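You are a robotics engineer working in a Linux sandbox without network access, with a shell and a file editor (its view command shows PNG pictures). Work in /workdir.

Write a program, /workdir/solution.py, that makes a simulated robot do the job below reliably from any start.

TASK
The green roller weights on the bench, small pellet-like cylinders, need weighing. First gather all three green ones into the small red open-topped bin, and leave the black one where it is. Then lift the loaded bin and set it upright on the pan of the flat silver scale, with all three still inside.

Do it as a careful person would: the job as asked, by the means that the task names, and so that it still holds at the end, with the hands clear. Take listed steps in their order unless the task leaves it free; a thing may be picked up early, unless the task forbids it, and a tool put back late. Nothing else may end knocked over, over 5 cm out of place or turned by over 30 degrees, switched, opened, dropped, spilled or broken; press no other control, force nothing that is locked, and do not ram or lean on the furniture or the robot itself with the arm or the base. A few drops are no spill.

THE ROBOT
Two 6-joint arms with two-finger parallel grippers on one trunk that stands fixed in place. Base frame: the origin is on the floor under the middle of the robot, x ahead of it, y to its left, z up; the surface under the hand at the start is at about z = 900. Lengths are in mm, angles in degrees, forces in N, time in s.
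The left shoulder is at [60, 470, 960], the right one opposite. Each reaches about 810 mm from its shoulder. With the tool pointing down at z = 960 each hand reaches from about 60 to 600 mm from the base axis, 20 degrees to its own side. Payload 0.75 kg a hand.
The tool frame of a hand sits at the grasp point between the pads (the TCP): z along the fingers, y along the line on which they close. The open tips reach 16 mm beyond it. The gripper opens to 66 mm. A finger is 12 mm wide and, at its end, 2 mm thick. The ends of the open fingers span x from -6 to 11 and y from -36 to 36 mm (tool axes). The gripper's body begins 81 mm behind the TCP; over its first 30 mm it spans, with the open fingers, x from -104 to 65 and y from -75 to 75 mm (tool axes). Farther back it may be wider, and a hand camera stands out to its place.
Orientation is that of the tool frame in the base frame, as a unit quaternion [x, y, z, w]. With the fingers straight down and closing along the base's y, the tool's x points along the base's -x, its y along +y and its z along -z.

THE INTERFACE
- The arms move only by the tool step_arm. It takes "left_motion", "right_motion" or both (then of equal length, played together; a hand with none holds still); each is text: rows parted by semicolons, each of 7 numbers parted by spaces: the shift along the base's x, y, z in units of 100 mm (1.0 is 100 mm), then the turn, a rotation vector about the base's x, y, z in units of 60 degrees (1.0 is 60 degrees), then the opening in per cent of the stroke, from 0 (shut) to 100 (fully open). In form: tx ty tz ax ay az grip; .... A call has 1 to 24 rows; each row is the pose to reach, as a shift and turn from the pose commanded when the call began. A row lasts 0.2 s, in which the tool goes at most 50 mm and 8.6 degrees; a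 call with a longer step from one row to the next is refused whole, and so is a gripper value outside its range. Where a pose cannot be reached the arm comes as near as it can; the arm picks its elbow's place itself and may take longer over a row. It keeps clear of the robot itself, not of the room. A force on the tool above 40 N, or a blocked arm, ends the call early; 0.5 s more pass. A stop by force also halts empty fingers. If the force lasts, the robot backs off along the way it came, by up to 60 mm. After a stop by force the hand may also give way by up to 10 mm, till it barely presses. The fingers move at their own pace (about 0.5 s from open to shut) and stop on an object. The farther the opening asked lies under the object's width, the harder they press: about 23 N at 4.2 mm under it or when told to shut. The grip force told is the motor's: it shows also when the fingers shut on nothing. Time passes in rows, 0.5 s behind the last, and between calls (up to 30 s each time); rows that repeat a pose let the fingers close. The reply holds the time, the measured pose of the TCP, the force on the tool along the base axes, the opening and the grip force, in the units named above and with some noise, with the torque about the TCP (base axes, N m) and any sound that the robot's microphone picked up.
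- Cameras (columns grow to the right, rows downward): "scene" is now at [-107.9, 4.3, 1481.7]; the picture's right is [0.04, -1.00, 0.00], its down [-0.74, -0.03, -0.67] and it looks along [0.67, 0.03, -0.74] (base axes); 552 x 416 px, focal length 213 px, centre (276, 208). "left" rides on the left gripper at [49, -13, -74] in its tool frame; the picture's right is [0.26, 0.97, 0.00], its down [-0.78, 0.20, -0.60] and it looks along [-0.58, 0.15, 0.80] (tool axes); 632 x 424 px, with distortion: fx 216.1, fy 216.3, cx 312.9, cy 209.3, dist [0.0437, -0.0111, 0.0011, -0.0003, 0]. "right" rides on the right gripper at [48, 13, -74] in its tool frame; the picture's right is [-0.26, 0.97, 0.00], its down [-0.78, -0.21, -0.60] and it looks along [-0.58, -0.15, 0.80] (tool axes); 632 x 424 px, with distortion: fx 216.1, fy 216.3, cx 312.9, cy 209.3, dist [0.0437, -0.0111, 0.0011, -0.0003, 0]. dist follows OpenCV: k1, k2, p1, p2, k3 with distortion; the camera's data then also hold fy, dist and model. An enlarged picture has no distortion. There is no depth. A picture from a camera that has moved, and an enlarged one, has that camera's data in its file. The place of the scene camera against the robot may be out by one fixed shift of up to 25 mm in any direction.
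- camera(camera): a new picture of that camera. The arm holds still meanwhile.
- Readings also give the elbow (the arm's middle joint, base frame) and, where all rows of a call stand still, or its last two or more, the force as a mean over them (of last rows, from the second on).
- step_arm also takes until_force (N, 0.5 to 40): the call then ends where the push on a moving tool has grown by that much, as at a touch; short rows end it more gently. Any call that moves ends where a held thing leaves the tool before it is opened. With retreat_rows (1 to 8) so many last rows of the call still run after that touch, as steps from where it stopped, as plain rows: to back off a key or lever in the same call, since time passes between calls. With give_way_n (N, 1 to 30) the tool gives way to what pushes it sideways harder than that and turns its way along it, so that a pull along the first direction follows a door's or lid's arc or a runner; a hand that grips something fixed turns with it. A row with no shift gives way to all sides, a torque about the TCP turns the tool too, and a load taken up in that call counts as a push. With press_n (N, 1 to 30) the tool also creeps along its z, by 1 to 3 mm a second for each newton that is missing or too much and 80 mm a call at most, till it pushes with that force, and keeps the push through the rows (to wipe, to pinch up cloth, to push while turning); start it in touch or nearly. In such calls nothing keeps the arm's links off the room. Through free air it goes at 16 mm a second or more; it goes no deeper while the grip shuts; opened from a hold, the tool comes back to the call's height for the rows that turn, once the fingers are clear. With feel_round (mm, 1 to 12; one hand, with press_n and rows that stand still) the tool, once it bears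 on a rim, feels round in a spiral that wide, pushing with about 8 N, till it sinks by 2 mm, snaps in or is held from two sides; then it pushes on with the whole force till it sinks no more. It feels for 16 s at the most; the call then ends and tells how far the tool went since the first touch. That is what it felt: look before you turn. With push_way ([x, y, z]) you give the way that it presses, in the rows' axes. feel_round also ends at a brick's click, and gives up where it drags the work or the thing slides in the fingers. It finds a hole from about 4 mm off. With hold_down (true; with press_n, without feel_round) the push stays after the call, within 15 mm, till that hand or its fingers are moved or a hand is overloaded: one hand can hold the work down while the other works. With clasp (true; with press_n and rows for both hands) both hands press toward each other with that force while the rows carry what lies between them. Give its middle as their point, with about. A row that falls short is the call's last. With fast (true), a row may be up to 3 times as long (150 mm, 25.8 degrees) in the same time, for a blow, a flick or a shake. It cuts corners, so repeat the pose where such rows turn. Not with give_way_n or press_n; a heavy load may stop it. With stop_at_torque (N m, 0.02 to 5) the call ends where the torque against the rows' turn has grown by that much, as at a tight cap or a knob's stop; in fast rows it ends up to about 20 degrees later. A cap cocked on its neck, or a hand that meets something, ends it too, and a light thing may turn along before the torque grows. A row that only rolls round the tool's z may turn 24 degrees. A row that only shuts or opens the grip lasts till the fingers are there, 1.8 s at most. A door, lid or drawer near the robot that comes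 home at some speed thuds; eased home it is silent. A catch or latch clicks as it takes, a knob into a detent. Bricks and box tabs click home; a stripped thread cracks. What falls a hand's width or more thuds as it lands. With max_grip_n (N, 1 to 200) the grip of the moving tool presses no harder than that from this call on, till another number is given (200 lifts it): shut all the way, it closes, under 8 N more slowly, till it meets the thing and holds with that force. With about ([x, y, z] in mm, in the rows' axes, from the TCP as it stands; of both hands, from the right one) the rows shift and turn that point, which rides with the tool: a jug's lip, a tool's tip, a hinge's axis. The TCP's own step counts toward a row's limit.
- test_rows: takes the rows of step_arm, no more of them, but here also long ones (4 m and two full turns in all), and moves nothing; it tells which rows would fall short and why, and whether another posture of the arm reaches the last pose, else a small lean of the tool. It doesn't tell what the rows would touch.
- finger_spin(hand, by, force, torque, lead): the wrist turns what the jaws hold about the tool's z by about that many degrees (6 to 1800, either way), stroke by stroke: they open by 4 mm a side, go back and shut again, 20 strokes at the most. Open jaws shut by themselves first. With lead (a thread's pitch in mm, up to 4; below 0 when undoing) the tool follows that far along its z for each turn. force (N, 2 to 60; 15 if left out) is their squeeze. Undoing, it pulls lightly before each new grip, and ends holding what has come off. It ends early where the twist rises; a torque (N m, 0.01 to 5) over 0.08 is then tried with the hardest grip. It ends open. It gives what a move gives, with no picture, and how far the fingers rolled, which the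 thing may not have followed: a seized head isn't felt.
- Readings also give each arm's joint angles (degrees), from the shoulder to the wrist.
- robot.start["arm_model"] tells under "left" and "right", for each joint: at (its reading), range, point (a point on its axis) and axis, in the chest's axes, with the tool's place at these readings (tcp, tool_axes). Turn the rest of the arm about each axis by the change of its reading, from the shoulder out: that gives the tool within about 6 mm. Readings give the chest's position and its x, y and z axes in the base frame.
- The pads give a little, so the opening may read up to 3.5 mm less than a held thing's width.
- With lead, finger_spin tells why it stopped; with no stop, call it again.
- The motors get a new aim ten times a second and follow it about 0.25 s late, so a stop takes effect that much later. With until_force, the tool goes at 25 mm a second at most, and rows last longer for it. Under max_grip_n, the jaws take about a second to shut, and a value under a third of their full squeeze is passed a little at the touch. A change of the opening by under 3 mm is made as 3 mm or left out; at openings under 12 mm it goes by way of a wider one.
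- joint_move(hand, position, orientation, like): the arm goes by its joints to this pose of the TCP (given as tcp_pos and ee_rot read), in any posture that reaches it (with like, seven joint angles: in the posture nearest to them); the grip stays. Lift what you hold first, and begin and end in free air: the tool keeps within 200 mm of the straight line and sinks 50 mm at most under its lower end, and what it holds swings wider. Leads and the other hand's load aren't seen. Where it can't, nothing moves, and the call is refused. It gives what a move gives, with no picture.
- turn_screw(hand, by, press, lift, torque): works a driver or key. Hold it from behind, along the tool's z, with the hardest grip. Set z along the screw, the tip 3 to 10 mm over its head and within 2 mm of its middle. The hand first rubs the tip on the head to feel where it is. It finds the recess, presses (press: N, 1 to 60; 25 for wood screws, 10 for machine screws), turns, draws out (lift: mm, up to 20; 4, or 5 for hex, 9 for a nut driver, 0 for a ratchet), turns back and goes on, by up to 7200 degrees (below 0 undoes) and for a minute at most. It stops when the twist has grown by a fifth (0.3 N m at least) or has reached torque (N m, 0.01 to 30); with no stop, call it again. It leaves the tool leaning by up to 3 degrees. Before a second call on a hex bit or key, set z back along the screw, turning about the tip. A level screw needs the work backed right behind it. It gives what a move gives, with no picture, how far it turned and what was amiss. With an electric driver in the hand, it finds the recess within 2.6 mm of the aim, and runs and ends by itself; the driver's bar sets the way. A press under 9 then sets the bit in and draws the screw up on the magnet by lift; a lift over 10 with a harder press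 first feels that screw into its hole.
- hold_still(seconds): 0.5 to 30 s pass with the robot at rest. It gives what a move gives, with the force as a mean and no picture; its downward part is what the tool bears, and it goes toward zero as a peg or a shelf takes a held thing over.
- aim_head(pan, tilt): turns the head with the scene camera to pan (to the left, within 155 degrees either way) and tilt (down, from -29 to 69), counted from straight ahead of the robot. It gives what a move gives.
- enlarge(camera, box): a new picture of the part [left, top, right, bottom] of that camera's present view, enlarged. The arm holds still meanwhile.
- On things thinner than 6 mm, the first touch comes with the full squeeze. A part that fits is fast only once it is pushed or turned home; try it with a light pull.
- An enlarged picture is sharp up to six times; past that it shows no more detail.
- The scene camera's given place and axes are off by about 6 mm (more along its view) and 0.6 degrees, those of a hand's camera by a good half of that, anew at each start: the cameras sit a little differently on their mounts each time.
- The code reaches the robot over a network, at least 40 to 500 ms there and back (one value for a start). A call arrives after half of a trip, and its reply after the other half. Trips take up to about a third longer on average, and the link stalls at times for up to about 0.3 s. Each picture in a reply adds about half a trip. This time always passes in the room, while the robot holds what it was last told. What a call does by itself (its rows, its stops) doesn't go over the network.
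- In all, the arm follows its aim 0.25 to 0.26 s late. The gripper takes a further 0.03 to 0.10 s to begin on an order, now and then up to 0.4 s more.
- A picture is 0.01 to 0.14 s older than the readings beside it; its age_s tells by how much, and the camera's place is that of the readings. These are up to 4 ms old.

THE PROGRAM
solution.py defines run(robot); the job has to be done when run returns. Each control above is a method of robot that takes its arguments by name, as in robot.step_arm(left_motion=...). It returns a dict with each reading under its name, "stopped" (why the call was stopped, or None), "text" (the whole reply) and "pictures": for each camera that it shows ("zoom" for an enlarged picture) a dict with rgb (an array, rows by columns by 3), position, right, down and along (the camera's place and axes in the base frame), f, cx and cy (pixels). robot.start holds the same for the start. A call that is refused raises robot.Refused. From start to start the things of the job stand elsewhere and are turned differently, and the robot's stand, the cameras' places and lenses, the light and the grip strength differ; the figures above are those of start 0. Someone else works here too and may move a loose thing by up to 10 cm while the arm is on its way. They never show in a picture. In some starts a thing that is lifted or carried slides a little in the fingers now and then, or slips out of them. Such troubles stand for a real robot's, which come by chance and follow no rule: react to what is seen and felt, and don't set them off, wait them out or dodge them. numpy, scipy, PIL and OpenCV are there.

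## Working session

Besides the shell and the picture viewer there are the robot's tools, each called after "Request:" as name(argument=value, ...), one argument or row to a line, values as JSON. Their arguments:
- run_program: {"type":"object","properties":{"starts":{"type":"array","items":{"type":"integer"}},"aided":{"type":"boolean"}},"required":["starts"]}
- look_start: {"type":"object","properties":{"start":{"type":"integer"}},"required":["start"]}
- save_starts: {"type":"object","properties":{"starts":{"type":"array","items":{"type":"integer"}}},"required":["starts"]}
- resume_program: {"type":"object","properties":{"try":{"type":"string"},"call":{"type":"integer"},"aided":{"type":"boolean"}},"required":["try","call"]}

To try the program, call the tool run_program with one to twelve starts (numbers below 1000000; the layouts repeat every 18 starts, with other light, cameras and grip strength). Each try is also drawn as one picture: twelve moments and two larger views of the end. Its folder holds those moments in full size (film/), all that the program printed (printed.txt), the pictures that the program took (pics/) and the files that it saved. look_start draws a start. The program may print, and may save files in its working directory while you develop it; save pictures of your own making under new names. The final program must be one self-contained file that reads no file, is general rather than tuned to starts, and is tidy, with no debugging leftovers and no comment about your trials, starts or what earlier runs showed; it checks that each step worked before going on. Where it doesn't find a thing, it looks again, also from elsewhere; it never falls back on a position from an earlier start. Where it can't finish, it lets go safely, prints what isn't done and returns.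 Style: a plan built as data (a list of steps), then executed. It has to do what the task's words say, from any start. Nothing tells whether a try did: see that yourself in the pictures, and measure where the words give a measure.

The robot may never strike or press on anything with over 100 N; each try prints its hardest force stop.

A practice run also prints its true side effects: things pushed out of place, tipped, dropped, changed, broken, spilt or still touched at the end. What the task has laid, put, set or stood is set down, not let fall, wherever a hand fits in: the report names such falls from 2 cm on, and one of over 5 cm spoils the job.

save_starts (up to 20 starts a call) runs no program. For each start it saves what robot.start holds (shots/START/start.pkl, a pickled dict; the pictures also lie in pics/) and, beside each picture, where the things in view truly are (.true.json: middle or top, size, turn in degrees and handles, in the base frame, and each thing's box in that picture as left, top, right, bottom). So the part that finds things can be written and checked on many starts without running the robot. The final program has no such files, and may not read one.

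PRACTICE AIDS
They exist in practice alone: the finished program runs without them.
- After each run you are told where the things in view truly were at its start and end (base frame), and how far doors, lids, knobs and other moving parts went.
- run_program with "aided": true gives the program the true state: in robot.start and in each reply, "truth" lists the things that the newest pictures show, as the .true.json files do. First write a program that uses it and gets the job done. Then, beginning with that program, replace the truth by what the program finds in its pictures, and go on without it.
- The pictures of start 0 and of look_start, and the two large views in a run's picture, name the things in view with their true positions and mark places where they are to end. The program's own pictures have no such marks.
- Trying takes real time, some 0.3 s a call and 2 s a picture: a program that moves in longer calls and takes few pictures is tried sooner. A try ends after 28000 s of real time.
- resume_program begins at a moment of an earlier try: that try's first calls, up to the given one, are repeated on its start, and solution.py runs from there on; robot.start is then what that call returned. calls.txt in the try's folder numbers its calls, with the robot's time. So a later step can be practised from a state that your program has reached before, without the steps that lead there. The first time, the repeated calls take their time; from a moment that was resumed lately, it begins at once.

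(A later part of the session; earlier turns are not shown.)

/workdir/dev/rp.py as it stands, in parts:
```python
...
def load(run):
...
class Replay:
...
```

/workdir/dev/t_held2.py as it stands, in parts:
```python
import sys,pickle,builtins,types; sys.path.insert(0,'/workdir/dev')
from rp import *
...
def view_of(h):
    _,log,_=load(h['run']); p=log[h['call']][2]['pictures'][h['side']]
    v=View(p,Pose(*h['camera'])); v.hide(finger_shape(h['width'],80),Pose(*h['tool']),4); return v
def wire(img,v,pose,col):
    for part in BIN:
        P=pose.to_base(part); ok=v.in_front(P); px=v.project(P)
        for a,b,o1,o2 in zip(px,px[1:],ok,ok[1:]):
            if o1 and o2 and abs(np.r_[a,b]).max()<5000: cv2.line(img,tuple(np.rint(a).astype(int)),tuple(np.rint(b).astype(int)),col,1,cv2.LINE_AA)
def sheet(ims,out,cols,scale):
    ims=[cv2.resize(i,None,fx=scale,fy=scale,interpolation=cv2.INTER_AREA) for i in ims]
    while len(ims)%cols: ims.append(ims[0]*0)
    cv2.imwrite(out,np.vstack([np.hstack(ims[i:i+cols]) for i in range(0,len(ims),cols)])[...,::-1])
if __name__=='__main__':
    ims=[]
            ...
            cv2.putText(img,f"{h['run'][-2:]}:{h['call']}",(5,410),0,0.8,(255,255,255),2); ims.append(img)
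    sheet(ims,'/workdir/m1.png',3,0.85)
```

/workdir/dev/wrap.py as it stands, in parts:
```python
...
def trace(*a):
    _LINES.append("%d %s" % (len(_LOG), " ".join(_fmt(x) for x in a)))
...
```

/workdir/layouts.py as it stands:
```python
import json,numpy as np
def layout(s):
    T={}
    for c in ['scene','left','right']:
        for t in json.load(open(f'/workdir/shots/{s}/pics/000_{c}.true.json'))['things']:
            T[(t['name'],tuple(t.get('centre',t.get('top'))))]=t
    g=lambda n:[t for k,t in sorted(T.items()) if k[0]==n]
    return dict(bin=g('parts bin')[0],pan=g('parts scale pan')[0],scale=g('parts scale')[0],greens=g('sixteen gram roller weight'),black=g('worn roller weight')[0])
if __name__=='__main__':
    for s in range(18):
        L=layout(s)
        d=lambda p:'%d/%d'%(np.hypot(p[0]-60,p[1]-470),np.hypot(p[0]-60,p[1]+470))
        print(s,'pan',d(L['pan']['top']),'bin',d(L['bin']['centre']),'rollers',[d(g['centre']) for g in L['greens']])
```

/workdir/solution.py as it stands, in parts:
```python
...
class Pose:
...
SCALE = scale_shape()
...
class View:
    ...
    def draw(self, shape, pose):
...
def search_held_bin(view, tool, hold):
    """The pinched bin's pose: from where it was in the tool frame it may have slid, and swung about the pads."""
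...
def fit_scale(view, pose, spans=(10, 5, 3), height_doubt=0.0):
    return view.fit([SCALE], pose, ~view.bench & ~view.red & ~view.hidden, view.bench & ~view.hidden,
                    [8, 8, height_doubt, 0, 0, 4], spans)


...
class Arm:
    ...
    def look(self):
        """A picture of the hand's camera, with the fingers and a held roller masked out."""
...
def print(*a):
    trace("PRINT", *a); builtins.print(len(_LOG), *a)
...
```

Request:
run_program(
  starts=[41,50,55,57,60,61,63,67],
)

```text
start 41: the program ran to its end; ended at 223 s after 140 calls; force stops 1, the hardest at 40 N; side effects: none; picture: runs/009_start41/film.png
truly, at the start (base frame, mm): sixteen gram roller weight middle [501.0, -35.0, 909.0], turned -76.0 degrees; parts bin middle [438.0, 209.0, 926.0], turned 0.0 degrees; sixteen gram roller weight middle [420.0, 22.0, 909.0], turned 89.0 degrees; sixteen gram roller weight middle [459.0, 2.0, 909.0], turned 105.0 degrees; parts scale pan top [428.0, 360.0, 918.0], turned -90.0 degrees; worn roller weight middle [340.0, 210.0, 909.0], turned 90.0 degrees; parts scale tare button middle [324.0, 305.0, 919.0], slid to -0.0 (shut 0.0, open 2.0); cloth middle [384.0, -354.0, 905.0], its own corners [[425.0, -403.0, 901.0], [428.0, -397.0, 902.0], [431.0, -393.0, 903.0], [424.0, -397.0, 906.0]], 29% lying open; parts scale middle [410.0, 360.0, 909.0], turned -90.0 degrees; soldering iron lead middle [511.0, -478.0, 906.0]; soldering iron middle [597.0, -594.0, 940.0], turned -90.0 degrees; test plug lead middle [606.0, 217.0, 910.0]; test plug middle [630.0, 310.0, 942.0], turned 90.0 degrees; solder reel middle [360.0, -802.0, 937.0], turned -90.0 degrees; wire splice in its holder middle [500.0, -770.0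, 935.0], turned -90.0 degrees
truly, at the end (base frame, mm): sixteen gram roller weight middle [410.0, 367.0, 930.0], turned -28.0 degrees; parts bin middle [432.0, 360.0, 944.0], turned 0.0 degrees; sixteen gram roller weight middle [455.0, 365.0, 930.0], turned 154.0 degrees; sixteen gram roller weight middle [434.0, 333.0, 930.0], turned 67.0 degrees; parts scale pan top [428.0, 360.0, 918.0], turned -90.0 degrees; parts scale tare button middle [324.0, 305.0, 919.0], slid to -0.0 (shut 0.0, open 2.0); parts scale middle [410.0, 360.0, 909.0], turned -90.0 degrees; cloth middle [384.0, -354.0, 905.0], its own corners [[425.0, -403.0, 901.0], [428.0, -397.0, 902.0], [431.0, -393.0, 903.0], [424.0, -397.0, 906.0]], 29% lying open; worn roller weight middle [340.0, 210.0, 909.0], turned 90.0 degrees; soldering iron lead middle [511.0, -478.0, 906.0]; flat lead battery middle [420.0, 700.0, 959.0], turned -90.0 degrees; test plug middle [630.0, 310.0, 942.0], turned 90.0 degrees; soldering iron middle [597.0, -594.0, 940.0], turned -90.0 degrees; test plug lead middle [606.0, 217.0, 910.0]; charging plug lead middle [604.0, 538.0, 910.0]
truly, parts that move: parts scale tare button slides from 0 (shut) to 2 (open) mm: -0 at the start, -0 to -0 on the way, -0 at the end; load key slides from 0 (shut) to 4 (open) mm: -0 at the start, -0 to -0 on the way, -0 at the end; injector fuel head turns from 0 (shut) to 85 (open) degrees: 85 at the start, 85 to 85 on the way, 85 at the end; injector test key slides from 0 (shut) to 4 (open) mm: -0 at the start, -0 to -0 on the way, -0 at the end; charger mode dial turns from 0 (shut) to 120 (open) degrees: 0 at the start, 0 to 0 on the way, 0 at the end
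140 Done: the bin stands on the pan with the three green rollers.

start 50: the program ran to its end; ended at 277 s after 162 calls; force stops 0; side effects: none; picture: runs/009_start50/film.png
truly, at the start (base frame, mm): sixteen gram roller weight middle [513.0, -56.0, 909.0], turned -141.0 degrees; parts bin middle [500.0, 136.0, 926.0], turned -142.0 degrees; sixteen gram roller weight middle [388.0, 72.0, 909.0], turned 21.0 degrees; sixteen gram roller weight middle [466.0, -104.0, 909.0], turned -169.0 degrees; parts scale pan top [478.0, 310.0, 918.0], turned -90.0 degrees; parts scale tare button middle [374.0, 255.0, 919.0], slid to -0.0 (shut 0.0, open 2.0); worn roller weight middle [390.0, 160.0, 909.0], turned 90.0 degrees; parts scale middle [460.0, 310.0, 909.0], turned -90.0 degrees; cloth middle [434.0, -404.0, 905.0], its own corners [[475.0, -453.0, 901.0], [478.0, -447.0, 902.0], [481.0, -443.0, 903.0], [474.0, -447.0, 906.0]], 29% lying open; solder reel middle [410.0, -852.0, 937.0], turned -90.0 degrees; soldering iron lead middle [561.0, -528.0, 906.0]; soldering iron middle [647.0, -644.0, 940.0], turned -90.0 degrees; wire splice in its holder middle [550.0, -820.0, 935.0], turned -90.0 degrees; test plug lead middle [656.0, 167.0, 910.0]; test plug middle [680.0, 260.0, 942.0], turned 90.0 degrees
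truly, at the end (base frame, mm): sixteen gram roller weight middle [464.0, 340.0, 930.0], turned -15.0 degrees; parts bin middle [481.0, 309.0, 944.0], turned -90.0 degrees; sixteen gram roller weight middle [493.0, 308.0, 930.0], turned 72.0 degrees; sixteen gram roller weight middle [464.0, 278.0, 930.0], turned -16.0 degrees; parts scale pan top [478.0, 310.0, 918.0], turned -90.0 degrees; cloth middle [434.0, -404.0, 905.0], its own corners [[475.0, -453.0, 901.0], [478.0, -447.0, 902.0], [481.0, -443.0, 903.0], [474.0, -447.0, 906.0]], 29% lying open; parts scale middle [460.0, 310.0, 909.0], turned -90.0 degrees; worn roller weight middle [390.0, 160.0, 909.0], turned 90.0 degrees; flat lead battery middle [470.0, 650.0, 959.0], turned -90.0 degrees; soldering iron lead middle [561.0, -528.0, 906.0]; charging plug lead middle [654.0, 488.0, 910.0]
truly, parts that move: parts scale tare button slides from 0 (shut) to 2 (open) mm: -0 at the start, -0 to -0 on the way, -0 at the end; load key slides from 0 (shut) to 4 (open) mm: -0 at the start, -0 to -0 on the way, -0 at the end; injector fuel head turns from 0 (shut) to 85 (open) degrees: 85 at the start, 85 to 85 on the way, 85 at the end; injector test key slides from 0 (shut) to 4 (open) mm: -0 at the start, -0 to -0 on the way, -0 at the end; charger mode dial turns from 0 (shut) to 120 (open) degrees: 0 at the start, 0 to 0 on the way, 0 at the end
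162 Done: the bin stands on the pan with the three green rollers.

start 55: the program ran to its end; ended at 478 s after 246 calls; force stops 0; side effects: none; picture: runs/009_start55/film.png
truly, at the start (base frame, mm): sixteen gram roller weight middle [575.0, -68.0, 909.0], turned 59.0 degrees; parts bin middle [466.0, 38.0, 926.0], turned 166.0 degrees; sixteen gram roller weight middle [373.0, -151.0, 909.0], turned 179.0 degrees; sixteen gram roller weight middle [505.0, -153.0, 909.0], turned 81.0 degrees; parts scale pan top [428.0, 210.0, 918.0], turned -90.0 degrees; parts scale tare button middle [324.0, 155.0, 919.0], slid to -0.0 (shut 0.0, open 2.0); worn roller weight middle [340.0, 60.0, 909.0], turned 90.0 degrees; parts scale middle [410.0, 210.0, 909.0], turned -90.0 degrees; test plug lead middle [606.0, 67.0, 910.0]; test plug middle [630.0, 160.0, 942.0], turned 90.0 degrees; cloth middle [384.0, -504.0, 905.0], its own corners [[425.0, -553.0, 901.0], [428.0, -547.0, 902.0], [431.0, -543.0, 903.0], [424.0, -547.0, 906.0]], 29% lying open; injector fuel head middle [735.0, -200.0, 1172.0], turned to 85.0 degrees (shut 0.0, open 85.0)
truly, at the end (base frame, mm): sixteen gram roller weight middle [431.0, 205.0, 930.0], turned -131.0 degrees; parts bin middle [430.0, 208.0, 944.0], turned -90.0 degrees; sixteen gram roller weight middle [417.0, 234.0, 930.0], turned -16.0 degrees; sixteen gram roller weight middle [400.0, 199.0, 930.0], turned 165.0 degrees; parts scale pan top [428.0, 210.0, 918.0], turned -90.0 degrees; flat lead battery middle [420.0, 550.0, 959.0], turned -90.0 degrees; cloth middle [384.0, -504.0, 905.0], its own corners [[425.0, -553.0, 901.0], [428.0, -547.0, 902.0], [431.0, -543.0, 903.0], [424.0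, -547.0, 906.0]], 29% lying open; parts scale middle [410.0, 210.0, 909.0], turned -90.0 degrees; charging plug lead middle [604.0, 388.0, 910.0]; worn roller weight middle [340.0, 60.0, 909.0], turned 90.0 degrees; charging plug middle [630.0, 480.0, 942.0], turned 90.0 degrees; soldering iron lead middle [511.0, -628.0, 906.0]; charger mode dial middle [690.0, 430.0, 969.0], turned to 0.0 degrees (shut 0.0, open 120.0); test plug middle [630.0, 160.0, 942.0], turned 90.0 degrees
truly, parts that move: parts scale tare button slides from 0 (shut) to 2 (open) mm: -0 at the start, -0 to -0 on the way, -0 at the end; injector fuel head turns from 0 (shut) to 85 (open) degrees: 85 at the start, 85 to 85 on the way, 85 at the end; load key slides from 0 (shut) to 4 (open) mm: -0 at the start, -0 to -0 on the way, -0 at the end; charger mode dial turns from 0 (shut) to 120 (open) degrees: 0 at the start, 0 to 0 on the way, 0 at the end; injector test key slides from 0 (shut) to 4 (open) mm: -0 at the start, -0 to -0 on the way, -0 at the end; oil seals drawer slides from 0 (shut) to 115 (open) mm: 0 at the start, 0 to 0 on the way, 0 at the end
186 set it on the pan: the scale was moved
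246 Done: the bin stands on the pan with the three green rollers.

start 57: the program ran to its end; ended at 338 s after 180 calls; force stops 0; side effects: none; picture: runs/009_start57/film.png
truly, at the start (base frame, mm): sixteen gram roller weight middle [495.0, -129.0, 909.0], turned 51.0 degrees; parts bin middle [546.0, 45.0, 926.0], turned 162.0 degrees; sixteen gram roller weight middle [431.0, -105.0, 909.0], turned 120.0 degrees; sixteen gram roller weight middle [442.0, -199.0, 909.0], turned -39.0 degrees; parts scale pan top [528.0, 210.0, 918.0], turned -90.0 degrees; parts scale tare button middle [424.0, 155.0, 919.0], slid to -0.0 (shut 0.0, open 2.0); worn roller weight middle [440.0, 60.0, 909.0], turned 90.0 degrees; parts scale middle [510.0, 210.0, 909.0], turned -90.0 degrees; cloth middle [484.0, -504.0, 905.0], its own corners [[526.0, -553.0, 901.0], [528.0, -546.0, 902.0], [531.0, -543.0, 903.0], [525.0, -546.0, 906.0]], 29% lying open
truly, at the end (base frame, mm): sixteen gram roller weight middle [561.0, 194.0, 930.0], turned 83.0 degrees; parts bin middle [537.0, 209.0, 944.0], turned -180.0 degrees; sixteen gram roller weight middle [555.0, 224.0, 930.0], turned 179.0 degrees; sixteen gram roller weight middle [522.0, 205.0, 930.0], turned 31.0 degrees; parts scale pan top [528.0, 210.0, 918.0], turned -90.0 degrees; cloth middle [484.0, -504.0, 905.0], its own corners [[526.0, -553.0, 901.0], [528.0, -546.0, 902.0], [531.0, -543.0, 903.0], [525.0, -546.0, 906.0]], 29% lying open; flat lead battery middle [520.0, 550.0, 959.0], turned -90.0 degrees; parts scale middle [510.0, 210.0, 909.0], turned -90.0 degrees; worn roller weight middle [440.0, 60.0, 909.0], turned 90.0 degrees
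truly, parts that move: parts scale tare button slides from 0 (shut) to 2 (open) mm: -0 at the start, -0 to -0 on the way, -0 at the end; load key slides from 0 (shut) to 4 (open) mm: -0 at the start, -0 to -0 on the way, -0 at the end; charger mode dial turns from 0 (shut) to 120 (open) degrees: 0 at the start, 0 to 0 on the way, 0 at the end; injector fuel head turns from 0 (shut) to 85 (open) degrees: 85 at the start, 85 to 85 on the way, 85 at the end; injector test key slides from 0 (shut) to 4 (open) mm: -0 at the start, -0 to -0 on the way, -0 at the end
180 Done: the bin stands on the pan with the three green rollers.

start 60: the program ran to its end; ended at 247 s after 141 calls; force stops 0; side effects: none; picture: runs/009_start60/film.png
truly, at the start (base frame, mm): sixteen gram roller weight middle [436.0, -181.0, 909.0], turned 39.0 degrees; parts bin middle [481.0, -20.0, 926.0], turned -101.0 degrees; sixteen gram roller weight middle [380.0, -54.0, 909.0], turned 49.0 degrees; sixteen gram roller weight middle [552.0, -152.0, 909.0], turned 75.0 degrees; parts scale pan top [478.0, 160.0, 918.0], turned -90.0 degrees; parts scale tare button middle [374.0, 105.0, 919.0], slid to -0.0 (shut 0.0, open 2.0); worn roller weight middle [390.0, 10.0, 909.0], turned 90.0 degrees; parts scale middle [460.0, 160.0, 909.0], turned -90.0 degrees; test plug lead middle [656.0, 17.0, 910.0]; test plug middle [680.0, 110.0, 942.0], turned 90.0 degrees
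truly, at the end (base frame, mm): sixteen gram roller weight middle [486.0, 174.0, 930.0], turned 63.0 degrees; parts bin middle [479.0, 156.0, 944.0], turned -89.0 degrees; sixteen gram roller weight middle [457.0, 172.0, 930.0], turned 33.0 degrees; sixteen gram roller weight middle [469.0, 140.0, 930.0], turned 134.0 degrees; parts scale pan top [478.0, 160.0, 918.0], turned -90.0 degrees; flat lead battery middle [470.0, 500.0, 959.0], turned -90.0 degrees; cloth middle [434.0, -554.0, 905.0], its own corners [[475.0, -603.0, 901.0], [478.0, -597.0, 902.0], [481.0, -593.0, 903.0], [474.0, -597.0, 906.0]], 29% lying open; parts scale middle [460.0, 160.0, 909.0], turned -90.0 degrees; charging plug lead middle [654.0, 338.0, 910.0]; worn roller weight middle [390.0, 10.0, 909.0], turned 90.0 degrees
truly, parts that move: parts scale tare button slides from 0 (shut) to 2 (open) mm: -0 at the start, -0 to -0 on the way, -0 at the end; load key slides from 0 (shut) to 4 (open) mm: -0 at the start, -0 to -0 on the way, -0 at the end; injector fuel head turns from 0 (shut) to 85 (open) degrees: 85 at the start, 85 to 85 on the way, 85 at the end; injector test key slides from 0 (shut) to 4 (open) mm: -0 at the start, -0 to -0 on the way, -0 at the end; charger mode dial turns from 0 (shut) to 120 (open) degrees: 0 at the start, 0 to 0 on the way, 0 at the end
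141 Done: the bin stands on the pan with the three green rollers.

start 61: the program ran to its end; ended at 424 s after 221 calls; force stops 0; side effects: none; picture: runs/009_start61/film.png
truly, at the start (base frame, mm): sixteen gram roller weight middle [544.0, -53.0, 909.0], turned -21.0 degrees; parts bin middle [651.0, -174.0, 926.0], turned 112.0 degrees; sixteen gram roller weight middle [479.0, -79.0, 909.0], turned -88.0 degrees; sixteen gram roller weight middle [430.0, -163.0, 909.0], turned -109.0 degrees; parts scale pan top [528.0, 110.0, 918.0], turned -90.0 degrees; parts scale tare button middle [424.0, 55.0, 919.0], slid to -0.0 (shut 0.0, open 2.0); worn roller weight middle [440.0, -40.0, 909.0], turned 90.0 degrees; parts scale middle [510.0, 110.0, 909.0], turned -90.0 degrees
truly, at the end (base frame, mm): sixteen gram roller weight middle [550.0, 117.0, 930.0], turned 120.0 degrees; parts bin middle [535.0, 114.0, 944.0], turned -88.0 degrees; sixteen gram roller weight middle [518.0, 126.0, 930.0], turned 33.0 degrees; sixteen gram roller weight middle [528.0, 94.0, 930.0], turned 48.0 degrees; parts scale pan top [528.0, 110.0, 918.0], turned -90.0 degrees; flat lead battery middle [520.0, 450.0, 959.0], turned -90.0 degrees; cloth middle [484.0, -604.0, 905.0], its own corners [[526.0, -653.0, 901.0], [528.0, -646.0, 902.0], [531.0, -643.0, 903.0], [525.0, -646.0, 906.0]], 29% lying open; parts scale middle [510.0, 110.0, 909.0], turned -90.0 degrees; worn roller weight middle [440.0, -40.0, 909.0], turned 90.0 degrees
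truly, parts that move: parts scale tare button slides from 0 (shut) to 2 (open) mm: -0 at the start, -0 to -0 on the way, -0 at the end; injector test key slides from 0 (shut) to 4 (open) mm: -0 at the start, -0 to -0 on the way, -0 at the end; injector fuel head turns from 0 (shut) to 85 (open) degrees: 85 at the start, 85 to 85 on the way, 85 at the end; load key slides from 0 (shut) to 4 (open) mm: -0 at the start, -0 to -0 on the way, -0 at the end; charger mode dial turns from 0 (shut) to 120 (open) degrees: 0 at the start, 0 to 0 on the way, 0 at the end; springs drawer slides from 0 (shut) to 115 (open) mm: -0 at the start, -0 to -0 on the way, -0 at the end; oil seals drawer slides from 0 (shut) to 115 (open) mm: 0 at the start, 0 to 0 on the way, 0 at the end
157 set it on the pan: the scale was moved
221 Done: the bin stands on the pan with the three green rollers.

start 63: the program ran to its end; ended at 314 s after 166 calls; force stops 0; side effects: none; picture: runs/009_start63/film.png
truly, at the start (base frame, mm): sixteen gram roller weight middle [613.0, -155.0, 909.0], turned 27.0 degrees; parts bin middle [515.0, -113.0, 926.0], turned 0.0 degrees; sixteen gram roller weight middle [395.0, -51.0, 909.0], turned -11.0 degrees; sixteen gram roller weight middle [384.0, -107.0, 909.0], turned -6.0 degrees; parts scale pan top [478.0, 160.0, 918.0], turned -90.0 degrees; parts scale tare button middle [374.0, 105.0, 919.0], slid to -0.0 (shut 0.0, open 2.0); worn roller weight middle [390.0, 10.0, 909.0], turned 90.0 degrees; parts scale middle [460.0, 160.0, 909.0], turned -90.0 degrees
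truly, at the end (base frame, mm): sixteen gram roller weight middle [458.0, 143.0, 930.0], turned 27.0 degrees; parts bin middle [481.0, 160.0, 944.0], turned 2.0 degrees; sixteen gram roller weight middle [481.0, 176.0, 930.0], turned 29.0 degrees; sixteen gram roller weight middle [508.0, 147.0, 930.0], turned -52.0 degrees; parts scale pan top [478.0, 160.0, 918.0], turned -90.0 degrees; flat lead battery middle [470.0, 500.0, 959.0], turned -90.0 degrees; cloth middle [434.0, -554.0, 905.0], its own corners [[475.0, -603.0, 901.0], [478.0, -597.0, 902.0], [481.0, -593.0, 903.0], [474.0, -597.0, 906.0]], 29% lying open; parts scale middle [460.0, 160.0, 909.0], turned -90.0 degrees; charging plug lead middle [654.0, 338.0, 910.0]; charging plug middle [680.0, 430.0, 942.0], turned 90.0 degrees; worn roller weight middle [390.0, 10.0, 909.0], turned 90.0 degrees
truly, parts that move: parts scale tare button slides from 0 (shut) to 2 (open) mm: -0 at the start, -0 to -0 on the way, -0 at the end; injector fuel head turns from 0 (shut) to 85 (open) degrees: 85 at the start, 85 to 85 on the way, 85 at the end; injector test key slides from 0 (shut) to 4 (open) mm: -0 at the start, -0 to -0 on the way, -0 at the end; load key slides from 0 (shut) to 4 (open) mm: -0 at the start, -0 to -0 on the way, -0 at the end; springs drawer slides from 0 (shut) to 115 (open) mm: -0 at the start, -0 to -0 on the way, -0 at the end; oil seals drawer slides from 0 (shut) to 115 (open) mm: 0 at the start, 0 to 0 on the way, 0 at the end; charger mode dial turns from 0 (shut) to 120 (open) degrees: 0 at the start, 0 to 0 on the way, 0 at the end
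166 Done: the bin stands on the pan with the three green rollers.

start 67: the program ran to its end; ended at 294 s after 154 calls; force stops 0; side effects: none; picture: runs/009_start67/film.png
truly, at the start (base frame, mm): parts bin middle [476.0, -86.0, 926.0], turned -114.0 degrees; sixteen gram roller weight middle [339.0, -79.0, 909.0], turned -155.0 degrees; sixteen gram roller weight middle [309.0, 6.0, 909.0], turned -148.0 degrees; parts scale pan top [428.0, 210.0, 918.0], turned -90.0 degrees; parts scale tare button middle [324.0, 155.0, 919.0], slid to -0.0 (shut 0.0, open 2.0); worn roller weight middle [340.0, 60.0, 909.0], turned 90.0 degrees; parts scale middle [410.0, 210.0, 909.0], turned -90.0 degrees; cloth middle [384.0, -504.0, 905.0], its own corners [[425.0, -553.0, 901.0], [428.0, -547.0, 902.0], [431.0, -543.0, 903.0], [424.0, -547.0, 906.0]], 29% lying open; soldering iron lead middle [511.0, -628.0, 906.0]; soldering iron middle [597.0, -744.0, 940.0], turned -90.0 degrees; solder reel middle [360.0, -952.0, 937.0], turned -90.0 degrees; test plug lead middle [606.0, 67.0, 910.0]; test plug middle [630.0, 160.0, 942.0], turned 90.0 degrees; wire splice in its holder middle [500.0, -920.0, 935.0], turned -90.0 degrees
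truly, at the end (base frame, mm): sixteen gram roller weight middle [423.0, 182.0, 930.0], turned 90.0 degrees; parts bin middle [427.0, 209.0, 944.0], turned -89.0 degrees; sixteen gram roller weight middle [437.0, 227.0, 930.0], turned -149.0 degrees; sixteen gram roller weight middle [405.0, 211.0, 930.0], turned 138.0 degrees; parts scale pan top [428.0, 210.0, 918.0], turned -90.0 degrees; flat lead battery middle [420.0, 550.0, 959.0], turned -90.0 degrees; cloth middle [384.0, -504.0, 905.0], its own corners [[425.0, -553.0, 901.0], [428.0, -547.0, 902.0], [431.0, -543.0, 903.0], [424.0, -547.0, 906.0]], 29% lying open; parts scale middle [410.0, 210.0, 909.0], turned -90.0 degrees; charging plug lead middle [604.0, 388.0, 910.0]; worn roller weight middle [340.0, 60.0, 909.0], turned 90.0 degrees; charging plug middle [630.0, 480.0, 942.0], turned 90.0 degrees; soldering iron lead middle [511.0, -628.0, 906.0]; charger mode dial middle [690.0, 430.0, 969.0], turned to 0.0 degrees (shut 0.0, open 120.0); test plug middle [630.0, 160.0, 942.0], turned 90.0 degrees
truly, parts that move: parts scale tare button slides from 0 (shut) to 2 (open) mm: -0 at the start, -0 to -0 on the way, -0 at the end; charger mode dial turns from 0 (shut) to 120 (open) degrees: 0 at the start, 0 to 0 on the way, 0 at the end; injector fuel head turns from 0 (shut) to 85 (open) degrees: 85 at the start, 85 to 85 on the way, 85 at the end; load key slides from 0 (shut) to 4 (open) mm: -0 at the start, -0 to -0 on the way, -0 at the end; injector test key slides from 0 (shut) to 4 (open) mm: -0 at the start, -0 to -0 on the way, -0 at the end
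154 Done: the bin stands on the pan with the three green rollers.
```

```bash
cd /workdir; grep -B3 -A3 STOP runs/009_start41/trace.txt | cut -c1-170; for s in 41 50 55 57 60 61 63 67; do echo "== $s"; grep -E "scale at|hand scale|held bin|  grip |PRINT" runs/009_start$s/trace.txt | cut -c1-130; done
```

```text
91     move l [508.6 -30.8 920.1] [0.92 0.34 1.3] [0.12 -0.12 0.06] [2.8 0.00] -26.89 
92   hand roller left [509.8 -31.9 908.6] [-0.11 0.40 0.85] [5.9 -0.19 11.8] False
93   gripped 21.80 [5.9 -0.00 11.8]
94     move l [508.1 -30.5 971.2] [-0.59 0.23 -39.9] [3.8 3.3 -0.35] [0.00 0.00] -27.66 STOP
95     move l [508.1 -30.5 971.2] [1.7 -1.0 2.6] [-0.16 -0.11 0.27] [2.8 0.00] -30.24 
96     move l [495.8 -15.6 1003.2] [0.28 -0.34 3.5] [-0.24 -0.29 -0.04] [2.7 0.00] -36.66 
96 set it into the bin
== 41
110   hand scale [-1.8 -2.9 -1.2] [0.00 0.00 -0.06]
110   scale at [409.5 364.6 915.0] -0.70 0.00 30425
110   grip 1.82 [0.00 51.0 27.0] 0.00
118   held bin [437.8 213.3 936.9] [-1.4 0.58 -0.89] 0.60 24.31 0.98
120   held bin [432.8 288.4 939.4] [-1.5 0.69 -8.0] 0.87 17.34 0.97
122   held bin [425.8 364.3 945.0] [-1.8 0.65 -8.0] 0.77 17.46 0.97
123   scale at [409.5 364.6 916.2] -0.70 0.01 15256
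125   held bin [427.3 364.9 930.1] [-1.4 0.64 -7.9] 0.23 17.57 0.97
139   hand scale [-0.68 -1.1 -1.4] [0.00 0.00 0.71]
139   scale at [409.8 364.8 914.8] -0.75 0.00 12704
140 PRINT Done: the bin stands on the pan with the three green rollers.
== 50
127   hand scale [4.3 -2.6 0.17] [0.00 0.00 0.05]
127   scale at [452.4 306.9 917.4] 0.09 0.00 29678
127   grip 2.44 [48.5 18.0 14.0] 15.00
136   held bin [492.1 132.3 942.3] [0.07 -0.16 -0.07] 0.40 38.50 0.95
138   held bin [484.1 194.5 945.9] [0.16 -0.19 -0.14] 0.43 38.50 0.97
140   held bin [477.1 252.9 945.5] [0.13 -0.15 0.15] 0.56 38.61 0.92
142   held bin [470.8 306.6 944.9] [-0.02 -0.10 0.09] 0.71 38.27 0.98
143   scale at [452.4 306.9 917.2] 0.09 0.02 23059
145   held bin [471.3 309.0 931.6] [-0.03 0.02 0.05] 0.35 38.25 0.97
161   hand scale [4.9 -2.2 -0.15] [0.00 0.00 0.23]
161   scale at [452.7 306.9 917.1] 0.17 0.01 11769
162 PRINT Done: the bin stands on the pan with the three green rollers.
== 55
169   hand scale [0.01 -2.9 0.75] [0.00 0.00 1.7]
169   scale at [405.1 210.8 916.7] 1.44 0.00 30874
169   grip 2.45 [48.5 4.0 14.0] 15.00
179   held bin [462.2 41.6 946.5] [-0.08 -0.46 0.90] 0.28 42.69 0.94
181   held bin [447.7 96.0 940.4] [-0.02 -0.63 0.71] 0.98 42.55 0.93
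183   held bin [435.3 153.3 945.5] [0.14 -1.1 0.58] 0.38 42.47 0.93
185   held bin [423.6 212.6 944.6] [0.15 -0.45 0.45] 2.06 42.49 0.93
186   scale at [405.1 210.8 915.9] 1.44 0.26 65946
186 PRINT set it on the pan: the scale was moved
187   held bin [423.7 212.4 944.6] [0.30 -0.67 0.46] 1.64 42.48 0.93
189   held bin [437.2 157.4 945.4] [-0.10 -0.63 0.59] 0.40 42.44 0.93
191   held bin [450.2 99.8 942.2] [0.08 -0.58 0.71] 0.99 42.57 0.94
193   held bin [461.6 42.0 942.4] [-0.10 -0.56 1.1] 0.29 42.94 0.95
195   held bin [461.7 42.1 910.3] [0.05 -0.42 0.84] 0.63 42.71 0.94
211   hand scale [-0.94 -2.9 0.28] [0.00 0.00 1.6]
211   scale at [404.8 210.8 916.2] 1.49 0.00 31391
211   grip 3.05 [48.5 4.0 14.0] 15.00
220   held bin [461.4 39.9 941.0] [-0.23 -1.1 2.4] 1.23 38.60 0.95
222   held bin [461.6 106.5 946.0] [1.1 -1.4 1.7] 0.20 38.09 0.94
224   held bin [444.9 166.3 950.8] [-0.69 -0.35 8.3] 2.64 43.65 0.88
226   held bin [423.1 210.9 940.8] [0.71 -0.01 2.6] 0.45 39.46 0.96
227   scale at [404.8 210.8 915.9] 1.49 0.01 38743
229   held bin [420.8 210.2 929.5] [0.79 -0.63 2.4] 0.55 38.68 0.96
245   hand scale [0.83 -2.8 0.22] [0.00 0.00 1.7]
245   scale at [405.1 211.0 916.1] 1.47 0.00 12860
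246 PRINT Done: the bin stands on the pan with the three green rollers.
== 57
145   hand scale [4.0 -1.1 1.2] [0.00 0.00 0.34]
145   scale at [508.6 214.3 917.1] 1.18 0.00 31267
145   grip 6.42 [0.00 51.0 27.0] 40.00
154   held bin [537.6 53.1 952.2] [-9.1 2.2 7.3] 8.66 31.15 0.96
156   held bin [537.3 105.0 948.7] [-3.1 0.47 3.7] 1.43 30.07 0.96
158   held bin [532.1 160.7 945.9] [-3.1 -0.16 4.9] 0.73 31.70 0.97
160   held bin [529.0 214.6 939.6] [-0.49 0.40 0.35] 0.41 26.62 0.98
161   scale at [508.6 214.3 915.9] 1.18 0.00 5196
164   held bin [514.1 215.2 920.7] [-13.0 -0.24 -3.0] 6.48 21.95 0.97
179   hand scale [15.1 -1.0 0.91] [0.00 0.00 0.33]
179   scale at [518.9 214.6 916.8] 1.23 0.05 10289
180 PRINT Done: the bin stands on the pan with the three green rollers.
== 60
108   hand scale [-1.2 1.3 0.84] [0.00 0.00 1.3]
108   scale at [464.8 156.6 916.8] 1.16 0.00 31817
108   grip 4.46 [-48.5 4.0 19.0] 35.00
116   held bin [489.8 -22.4 939.6] [1.9 0.20 -3.3] 2.21 28.95 0.98
118   held bin [484.2 36.2 947.4] [-0.02 -0.62 -2.6] 4.38 29.04 0.97
120   held bin [480.9 94.3 951.5] [-1.2 -1.1 -1.1] 4.73 30.60 0.97
122   held bin [482.4 157.8 948.8] [0.13 -0.42 -1.8] 4.28 29.75 0.97
123   scale at [464.8 156.6 915.9] 1.16 0.00 14170
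125   held bin [483.2 158.6 923.0] [1.9 0.61 -6.6] 1.00 26.07 0.98
140   hand scale [-3.3 0.28 4.4] [0.00 0.00 1.6]
140   scale at [461.5 155.5 920.4] 1.42 0.03 11204
141 PRINT Done: the bin stands on the pan with the three green rollers.
== 61
105   hand scale [-0.55 2.1 -2.4] [0.00 0.00 2.1]
105   scale at [509.8 109.6 915.2] 1.65 0.00 31611
114   hand scale [-0.26 2.0 -2.5] [0.00 0.00 2.1]
114   scale at [510.0 109.4 915.1] 1.64 0.00 32265
114   grip 4.60 [-48.5 4.0 14.0] 30.00
124   held bin [653.6 -178.3 955.9] [-2.0 -0.95 5.1] 3.15 44.25 0.96
126   held bin [583.9 -155.3 937.2] [0.14 -0.65 -0.64] 0.43 37.73 0.99
128   held bin [517.4 -137.1 945.0] [0.21 -0.59 -0.70] 0.80 37.65 0.99
130   held bin [455.6 -126.6 947.5] [-0.06 -1.3 0.83] 0.90 38.90 0.99
132   held bin [455.3 -124.3 912.6] [0.08 -1.0 0.90] 0.82 39.15 0.99
140   grip 8.09 [48.5 4.0 27.0] 45.00
150   held bin [446.1 -120.0 947.1] [-0.77 3.4 3.8] 2.00 28.41 0.97
152   held bin [471.4 -46.0 948.2] [-0.52 3.6 3.3] 1.13 27.34 0.97
154   held bin [500.0 32.3 945.7] [-0.74 3.9 3.6] 1.14 28.24 0.97
156   held bin [528.6 111.1 946.0] [-0.55 3.9 3.5] 0.92 27.98 0.96
157   scale at [510.0 109.4 917.6] 1.64 0.42 33986
157 PRINT set it on the pan: the scale was moved
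158   held bin [528.4 111.2 946.0] [-0.61 4.0 3.4] 0.83 27.99 0.96
160   held bin [499.5 34.6 943.7] [-0.63 4.0 3.4] 0.75 27.90 0.97
162   held bin [473.0 -44.0 943.7] [-0.51 3.7 3.1] 0.16 27.06 0.98
164   held bin [446.9 -122.7 943.7] [-0.38 3.8 2.3] 0.92 26.02 0.97
166   held bin [444.0 -119.9 904.8] [-0.42 4.7 2.4] 1.47 26.16 0.97
184   hand scale [-0.40 1.9 -2.7] [0.00 0.00 2.2]
184   scale at [509.9 109.3 914.9] 1.72 0.00 31648
184   grip 9.15 [48.5 -10.0 27.0] 45.00
192   held bin [449.0 -123.6 947.5] [0.07 -0.32 2.9] 0.43 29.72 0.95
194   held bin [477.8 -62.6 946.0] [0.27 -0.32 2.3] 0.88 29.11 0.96
196   held bin [500.9 -1.0 946.6] [0.57 -0.12 2.2] 0.43 28.85 0.95
198   held bin [505.6 57.6 954.8] [-9.1 0.63 14.2] 2.45 41.30 0.90
200   held bin [535.7 110.3 935.4] [-0.31 -0.51 2.2] 1.84 29.52 0.94
201   scale at [509.9 109.3 917.6] 1.72 0.01 12810
204   held bin [528.5 110.4 928.8] [-0.25 0.13 2.0] 0.98 28.83 0.93
220   hand scale [11.0 -0.15 7.1] [0.00 0.00 3.3]
220   scale at [520.4 107.3 924.7] 2.94 0.12 14138
221 PRINT Done: the bin stands on the pan with the three green rollers.
== 63
109   hand scale [9.0 -5.5 -2.7] [0.00 0.00 0.37]
109   scale at [460.2 158.1 914.2] 0.37 0.00 32923
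109   grip 3.45 [-48.5 4.0 24.0] 30.00
119   held bin [517.2 -110.0 942.1] [0.97 0.89 -0.24] 0.75 26.88 0.95
121   held bin [498.8 -58.3 942.8] [0.98 0.61 0.02] 1.31 27.38 0.95
123   held bin [481.7 -4.4 945.2] [0.46 0.64 0.23] 0.79 27.73 0.95
125   held bin [479.1 -5.6 910.7] [0.90 0.20 0.09] 1.45 27.85 0.95
133   grip 2.30 [0.00 51.0 14.0] 30.00
142   held bin [478.2 -7.4 944.4] [-0.81 1.3 0.70] 0.61 39.48 0.98
144   held bin [476.8 46.4 944.0] [-1.3 0.61 0.87] 0.66 39.27 0.98
146   held bin [477.4 101.7 944.3] [-1.2 0.67 0.79] 0.41 39.44 0.98
148   held bin [479.0 157.2 946.7] [-1.3 0.30 0.80] 0.74 39.31 0.98
149   scale at [460.2 158.1 916.9] 0.37 0.00 8511
151   held bin [478.3 159.0 931.6] [-1.2 0.32 0.59] 0.66 39.12 0.98
165   hand scale [9.0 -5.2 -2.7] [0.00 0.00 0.42]
165   scale at [460.3 158.3 914.3] 0.39 0.10 13380
166 PRINT Done: the bin stands on the pan with the three green rollers.
== 67
119   hand scale [-1.2 2.9 -0.24] [0.00 0.00 0.69]
119   scale at [402.1 210.2 915.4] 0.56 0.00 31619
119   grip 5.53 [-48.5 -10.0 14.0] 40.00
128   held bin [471.1 -90.4 942.7] [0.73 -2.2 -0.37] 1.92 36.36 0.95
130   held bin [458.1 -15.8 946.1] [1.1 -2.0 -0.30] 1.51 36.45 0.96
132   held bin [445.6 58.3 946.7] [0.83 -1.5 -0.02] 1.47 37.18 0.95
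134   held bin [434.2 134.1 944.1] [2.7 -1.7 -0.69] 2.87 35.68 0.95
136   held bin [419.3 209.4 945.6] [1.8 -1.8 -0.64] 1.84 35.92 0.96
137   scale at [402.1 210.2 915.6] 0.56 0.00 18167
139   held bin [420.8 211.1 930.7] [3.0 -1.1 -0.65] 2.53 35.74 0.95
153   hand scale [-0.30 2.8 0.08] [0.00 0.00 0.88]
153   scale at [401.9 210.3 915.7] 0.56 0.00 12959
154 PRINT Done: the bin stands on the pan with the three green rollers.
```

```bash
cd /workdir && cat > dev/collect.py <<'E'
"""replay runs (with their own source) and save the inputs of search_held_bin / fit_scale(hand) / scale_is_at"""
import sys,pickle,glob,builtins,types; sys.path.insert(0,'/workdir/dev')
from rp import *
from multiprocessing import Pool
def one(run):
    m=types.ModuleType('sol'); sys.modules['sol']=m; g=m.__dict__
    exec(open(f'/workdir/runs/{run}/solution.py').read(),g); g['print']=lambda *a:None
    rp=Replay(run); out=[]; last={}; P=lambda p:(p.place,p.axes); look=g['Arm'].look
    def look2(self):
        v=look(self); last.update(v=v,arm=self); return v
    g['Arm'].look=look2
    W=g['Watch'].__init__
    def init(self,*a): W(self,*a); last['w']=self
    g['Watch'].__init__=init
    def rec(kind,**k):
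        a=last['arm']; L=last['w'].layout
        out.append(dict(kind=kind,run=run,call=rp.i,side=a.side,camera=P(last['v'].camera),tool=P(a.pose),width=a.width,scale=P(L.scale),bin=P(L.bin),hold=a.load and P(a.load.hold),first=a.load and P(a.load.first_hold),**k))
    f1=g['search_held_bin']
    def n1(*a): rec('held'); return f1(*a)
    g['search_held_bin']=n1
    f2=g['fit_scale']
    def n2(view,*a,**k):
        if view is last.get('v'): rec('scale')
        return f2(view,*a,**k)
    g['fit_scale']=n2
    f3=g['scale_is_at']
    def n3(view,*a):
        if last['arm'].load is not None: rec('over')
        return f3(view,*a)
    g['scale_is_at']=n3
    try: g['_run'](rp)
    except Done as e: builtins.print(run,'ended at',e)
    return out
if __name__=='__main__':
    runs=sorted(os.path.basename(d) for d in glob.glob(f'/workdir/runs/{sys.argv[1]}_*'))
    with Pool(4) as p: res=sum(p.map(one,runs,1),[])
    pickle.dump(res,open(f'/workdir/dev/seen_{sys.argv[1]}.pkl','wb')); builtins.print(len(res))
E
nproc; time OMP_NUM_THREADS=1 OPENBLAS_NUM_THREADS=1 python3 dev/collect.py 009
cat > dev/t_v.py <<'E'
import sys; sys.path.insert(0,'/workdir/dev')
from t_held2 import *
S=sum((pickle.load(open(f,'rb')) for f in sorted(glob.glob('/workdir/dev/seen_*.pkl'))),[])
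name=lambda h:f"{h['run'][9:]}:{h['call']}"
def outline(img,v,shape,pose,col):
    m=v.draw(shape,pose); img[m^ndimage.binary_erosion(m)]=col
if __name__=='__main__':
    ims=[]
    for a in sys.argv[1:]:
        h=[h for h in S if name(h)==a][0]; v=view_of(h); img=v.rgb.astype(np.uint8).copy(); sc=Pose(*h['scale'])
        img[v.bench^ndimage.binary_erosion(v.bench)]=(0,255,255); img[v.red^ndimage.binary_erosion(v.red)]=(255,255,0); img[v.hidden]=img[v.hidden]//2+np.uint8([0,0,60])
        if h['kind']=='held':
            wire(img,v,Pose(*h['tool'])@Pose(*h['first']),(0,255,0)); wire(img,v,search_held_bin(v,Pose(*h['tool']),Pose(*h['first'])),(255,255,255))
        else: outline(img,v,SCALE,fit_scale(v,sc,(32,16,8,4,3),3.0) if h['kind']=='scale' else sc,(255,0,255))
        cv2.putText(img,a,(5,410),0,0.8,(255,255,255),2); ims.append(img)
    sheet(ims,'/workdir/m1.png',3,0.85)
E
python3 dev/t_v.py 55:186 61:157 57:145 57:179 61:220 63:165 57:154 57:164 55:224 61:198 60:120 57:160
```

```text
2
97
real	1m14.483s
user	2m17.009s
sys	0m2.443s
```

View /workdir/m1.png

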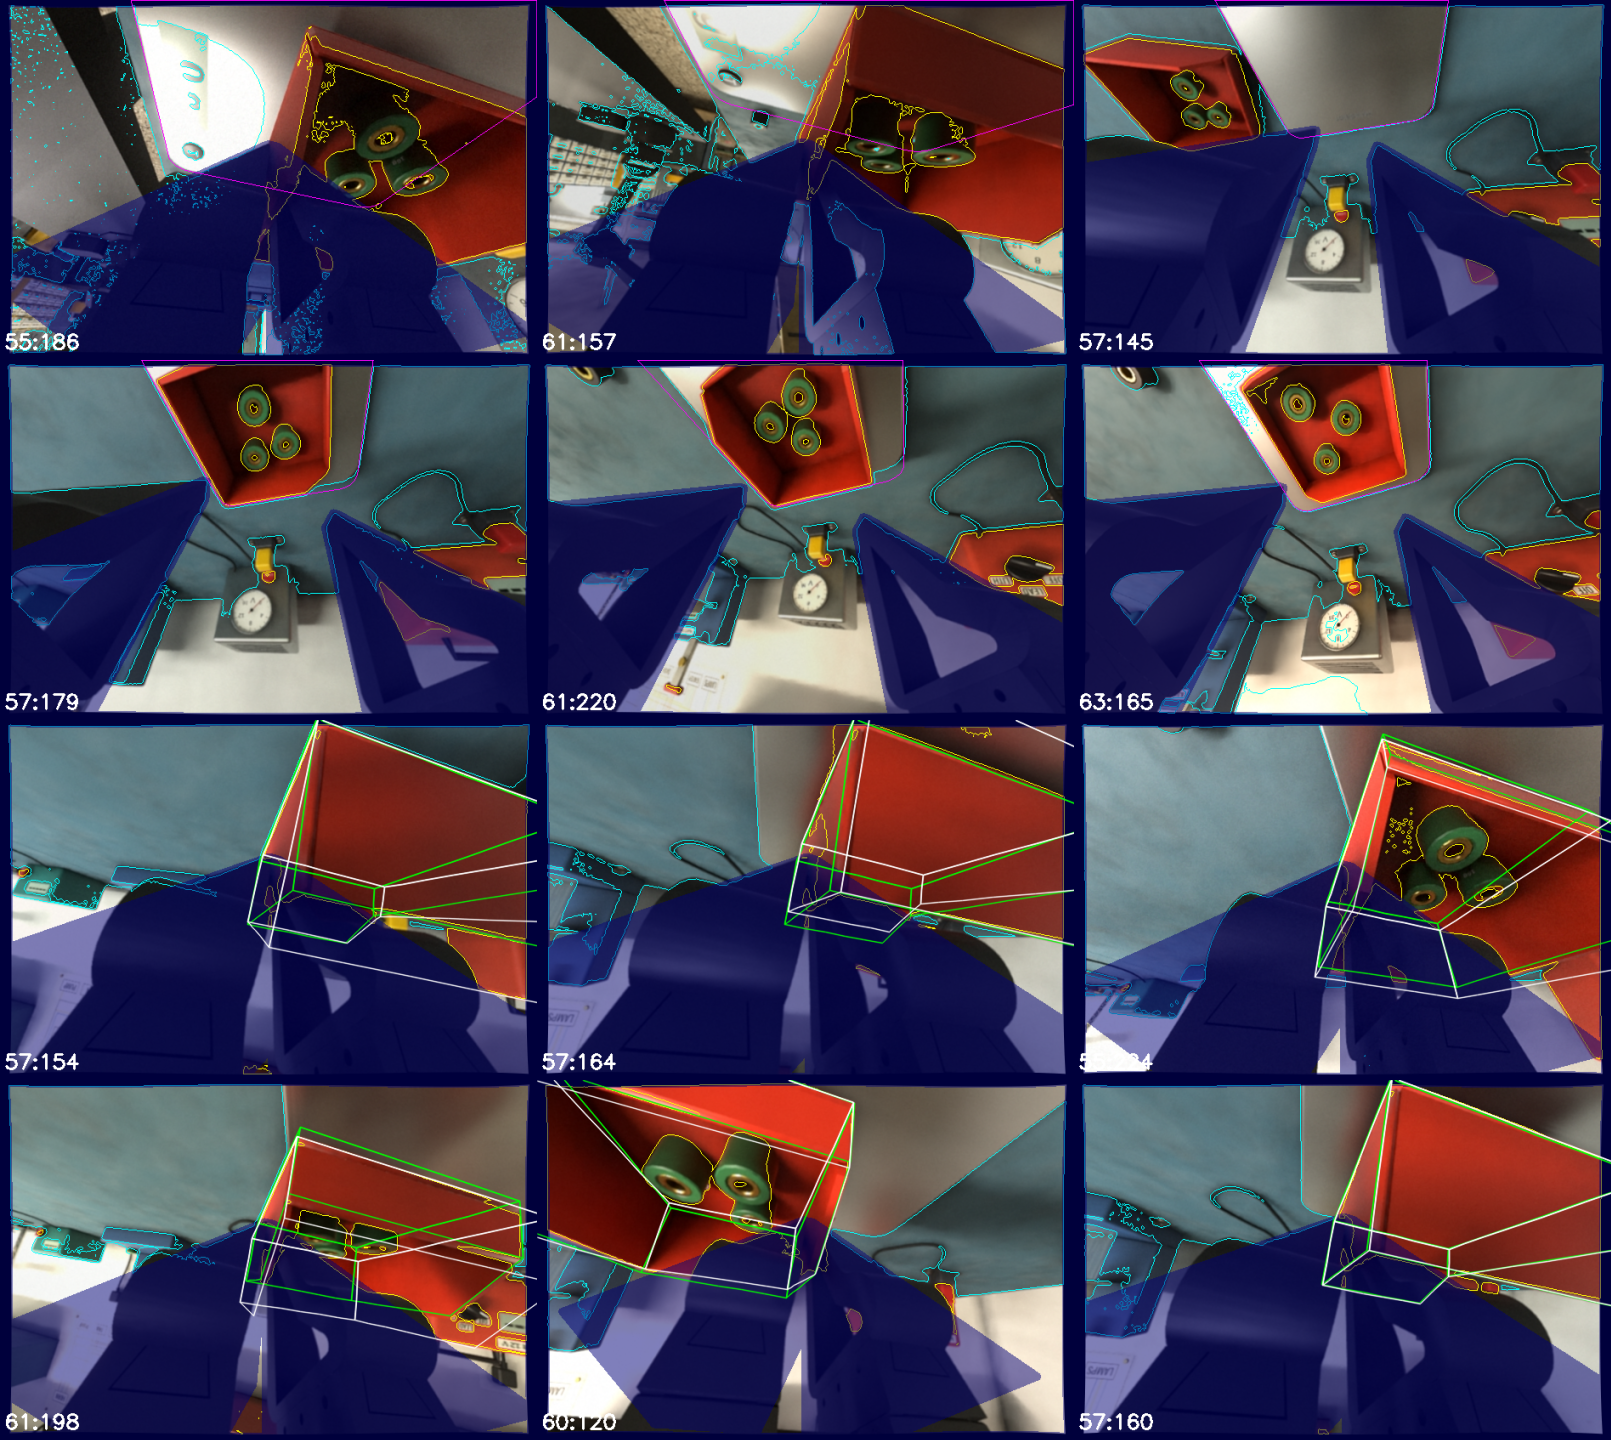

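```bash
cd /workdir && cat > dev/t_moved.py <<'E'
import sys,glob,re,numpy as np; sys.path.insert(0,'/workdir')
from layouts import layout
for d in sorted(glob.glob(f'/workdir/runs/{sys.argv[1]}_start*')):
    s=int(d.split('start')[1]); t=layout(s%18)
    try: L=open(d+'/trace.txt').read().splitlines()
    except Exception: continue
    vec=lambda l:[np.array(x.split(),float) for x in re.findall(r'\[([-\d. ]+)\]',l)]
    g=next((l for l in L if re.match(r'\d+ +greens',l)),''); c=next((l for l in L if 'calibrated' in l),None)
    if not c: continue
    G=vec(g); b=vec(c)[1]
    off=[round(float(min([np.linalg.norm(p[:2]-np.array(q['centre'][:2])) for p in G] or [-1]))) for q in t['greens']]
    print(d.split('/')[-1],'bin',round(float(np.linalg.norm(b[:2]-t['bin']['centre'][:2]))),'greens',off,[l.split('PRINT')[1] for l in L if 'PRINT' in l and 'Done' not in l])
E
python3 dev/t_moved.py '00*' | cut -c1-200
```

```text
007_start19 bin 2 greens [5, 3, 1] []
007_start21 bin 3 greens [3, 2, 1] [' set it into the bin: the roller came to rest on something']
007_start24 bin 5 greens [6, 7, 5] []
007_start25 bin 3 greens [3, 2, 1] [' set it into the bin: the right arm was stopped: stopped in row 3 (right hand): the force on the tool passed its limit at 40 N (the readings are from after the sto
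007_start27 bin 9 greens [7, 6, 8] [' pick up a roller: the roller is not where it was', ' pick up a roller: the roller is not where it was', ' pick up a roller: the roller is not where it was', ' pic
007_start31 bin 6 greens [5, 6, 6] []
008_start36 bin 5 greens [6, 4, 4] []
008_start38 bin 6 greens [4, 3, 5] []
008_start40 bin 5 greens [3, 4, 3] []
008_start41 bin 5 greens [5, 4, 3] [' set it on the pan: the left arm was stopped: stopped in row 6 (left hand): the force on the tool passed its limit at 40 N (the readings are from after the stop); 
008_start44 bin 3 greens [5, 5, 6] [' lift the bin: the fingers do not hold the bin']
008_start46 bin 7 greens [6, 6, 4] []
008_start47 bin 3 greens [2, 3, 3] []
008_start48 bin 8 greens [8, 9, 5] []
008_start50 bin 8 greens [15, 13, 10] [' set it on the pan: the fingers do not hold the bin', ' pick up a roller: the roller is not where it was']
008_start51 bin 3 greens [3, 2, 3] []
008_start52 bin 8 greens [6, 6, 6] []
008_start53 bin 7 greens [10, 10, 10] [' lift the bin: the fingers do not hold the bin']
009_start41 bin 5 greens [3, 2, 1] []
009_start50 bin 7 greens [7, 6, 7] []
009_start55 bin 3 greens [3, 3, 2] [' set it on the pan: the scale was moved']
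009_start57 bin 5 greens [3, 5, 3] []
009_start60 bin 8 greens [8, 7, 9] []
009_start61 bin 6 greens [4, 3, 4] [' set it on the pan: the scale was moved']
009_start63 bin 0 greens [5, 4, 3] []
009_start67 bin 6 greens [5, 5, 8] []
```

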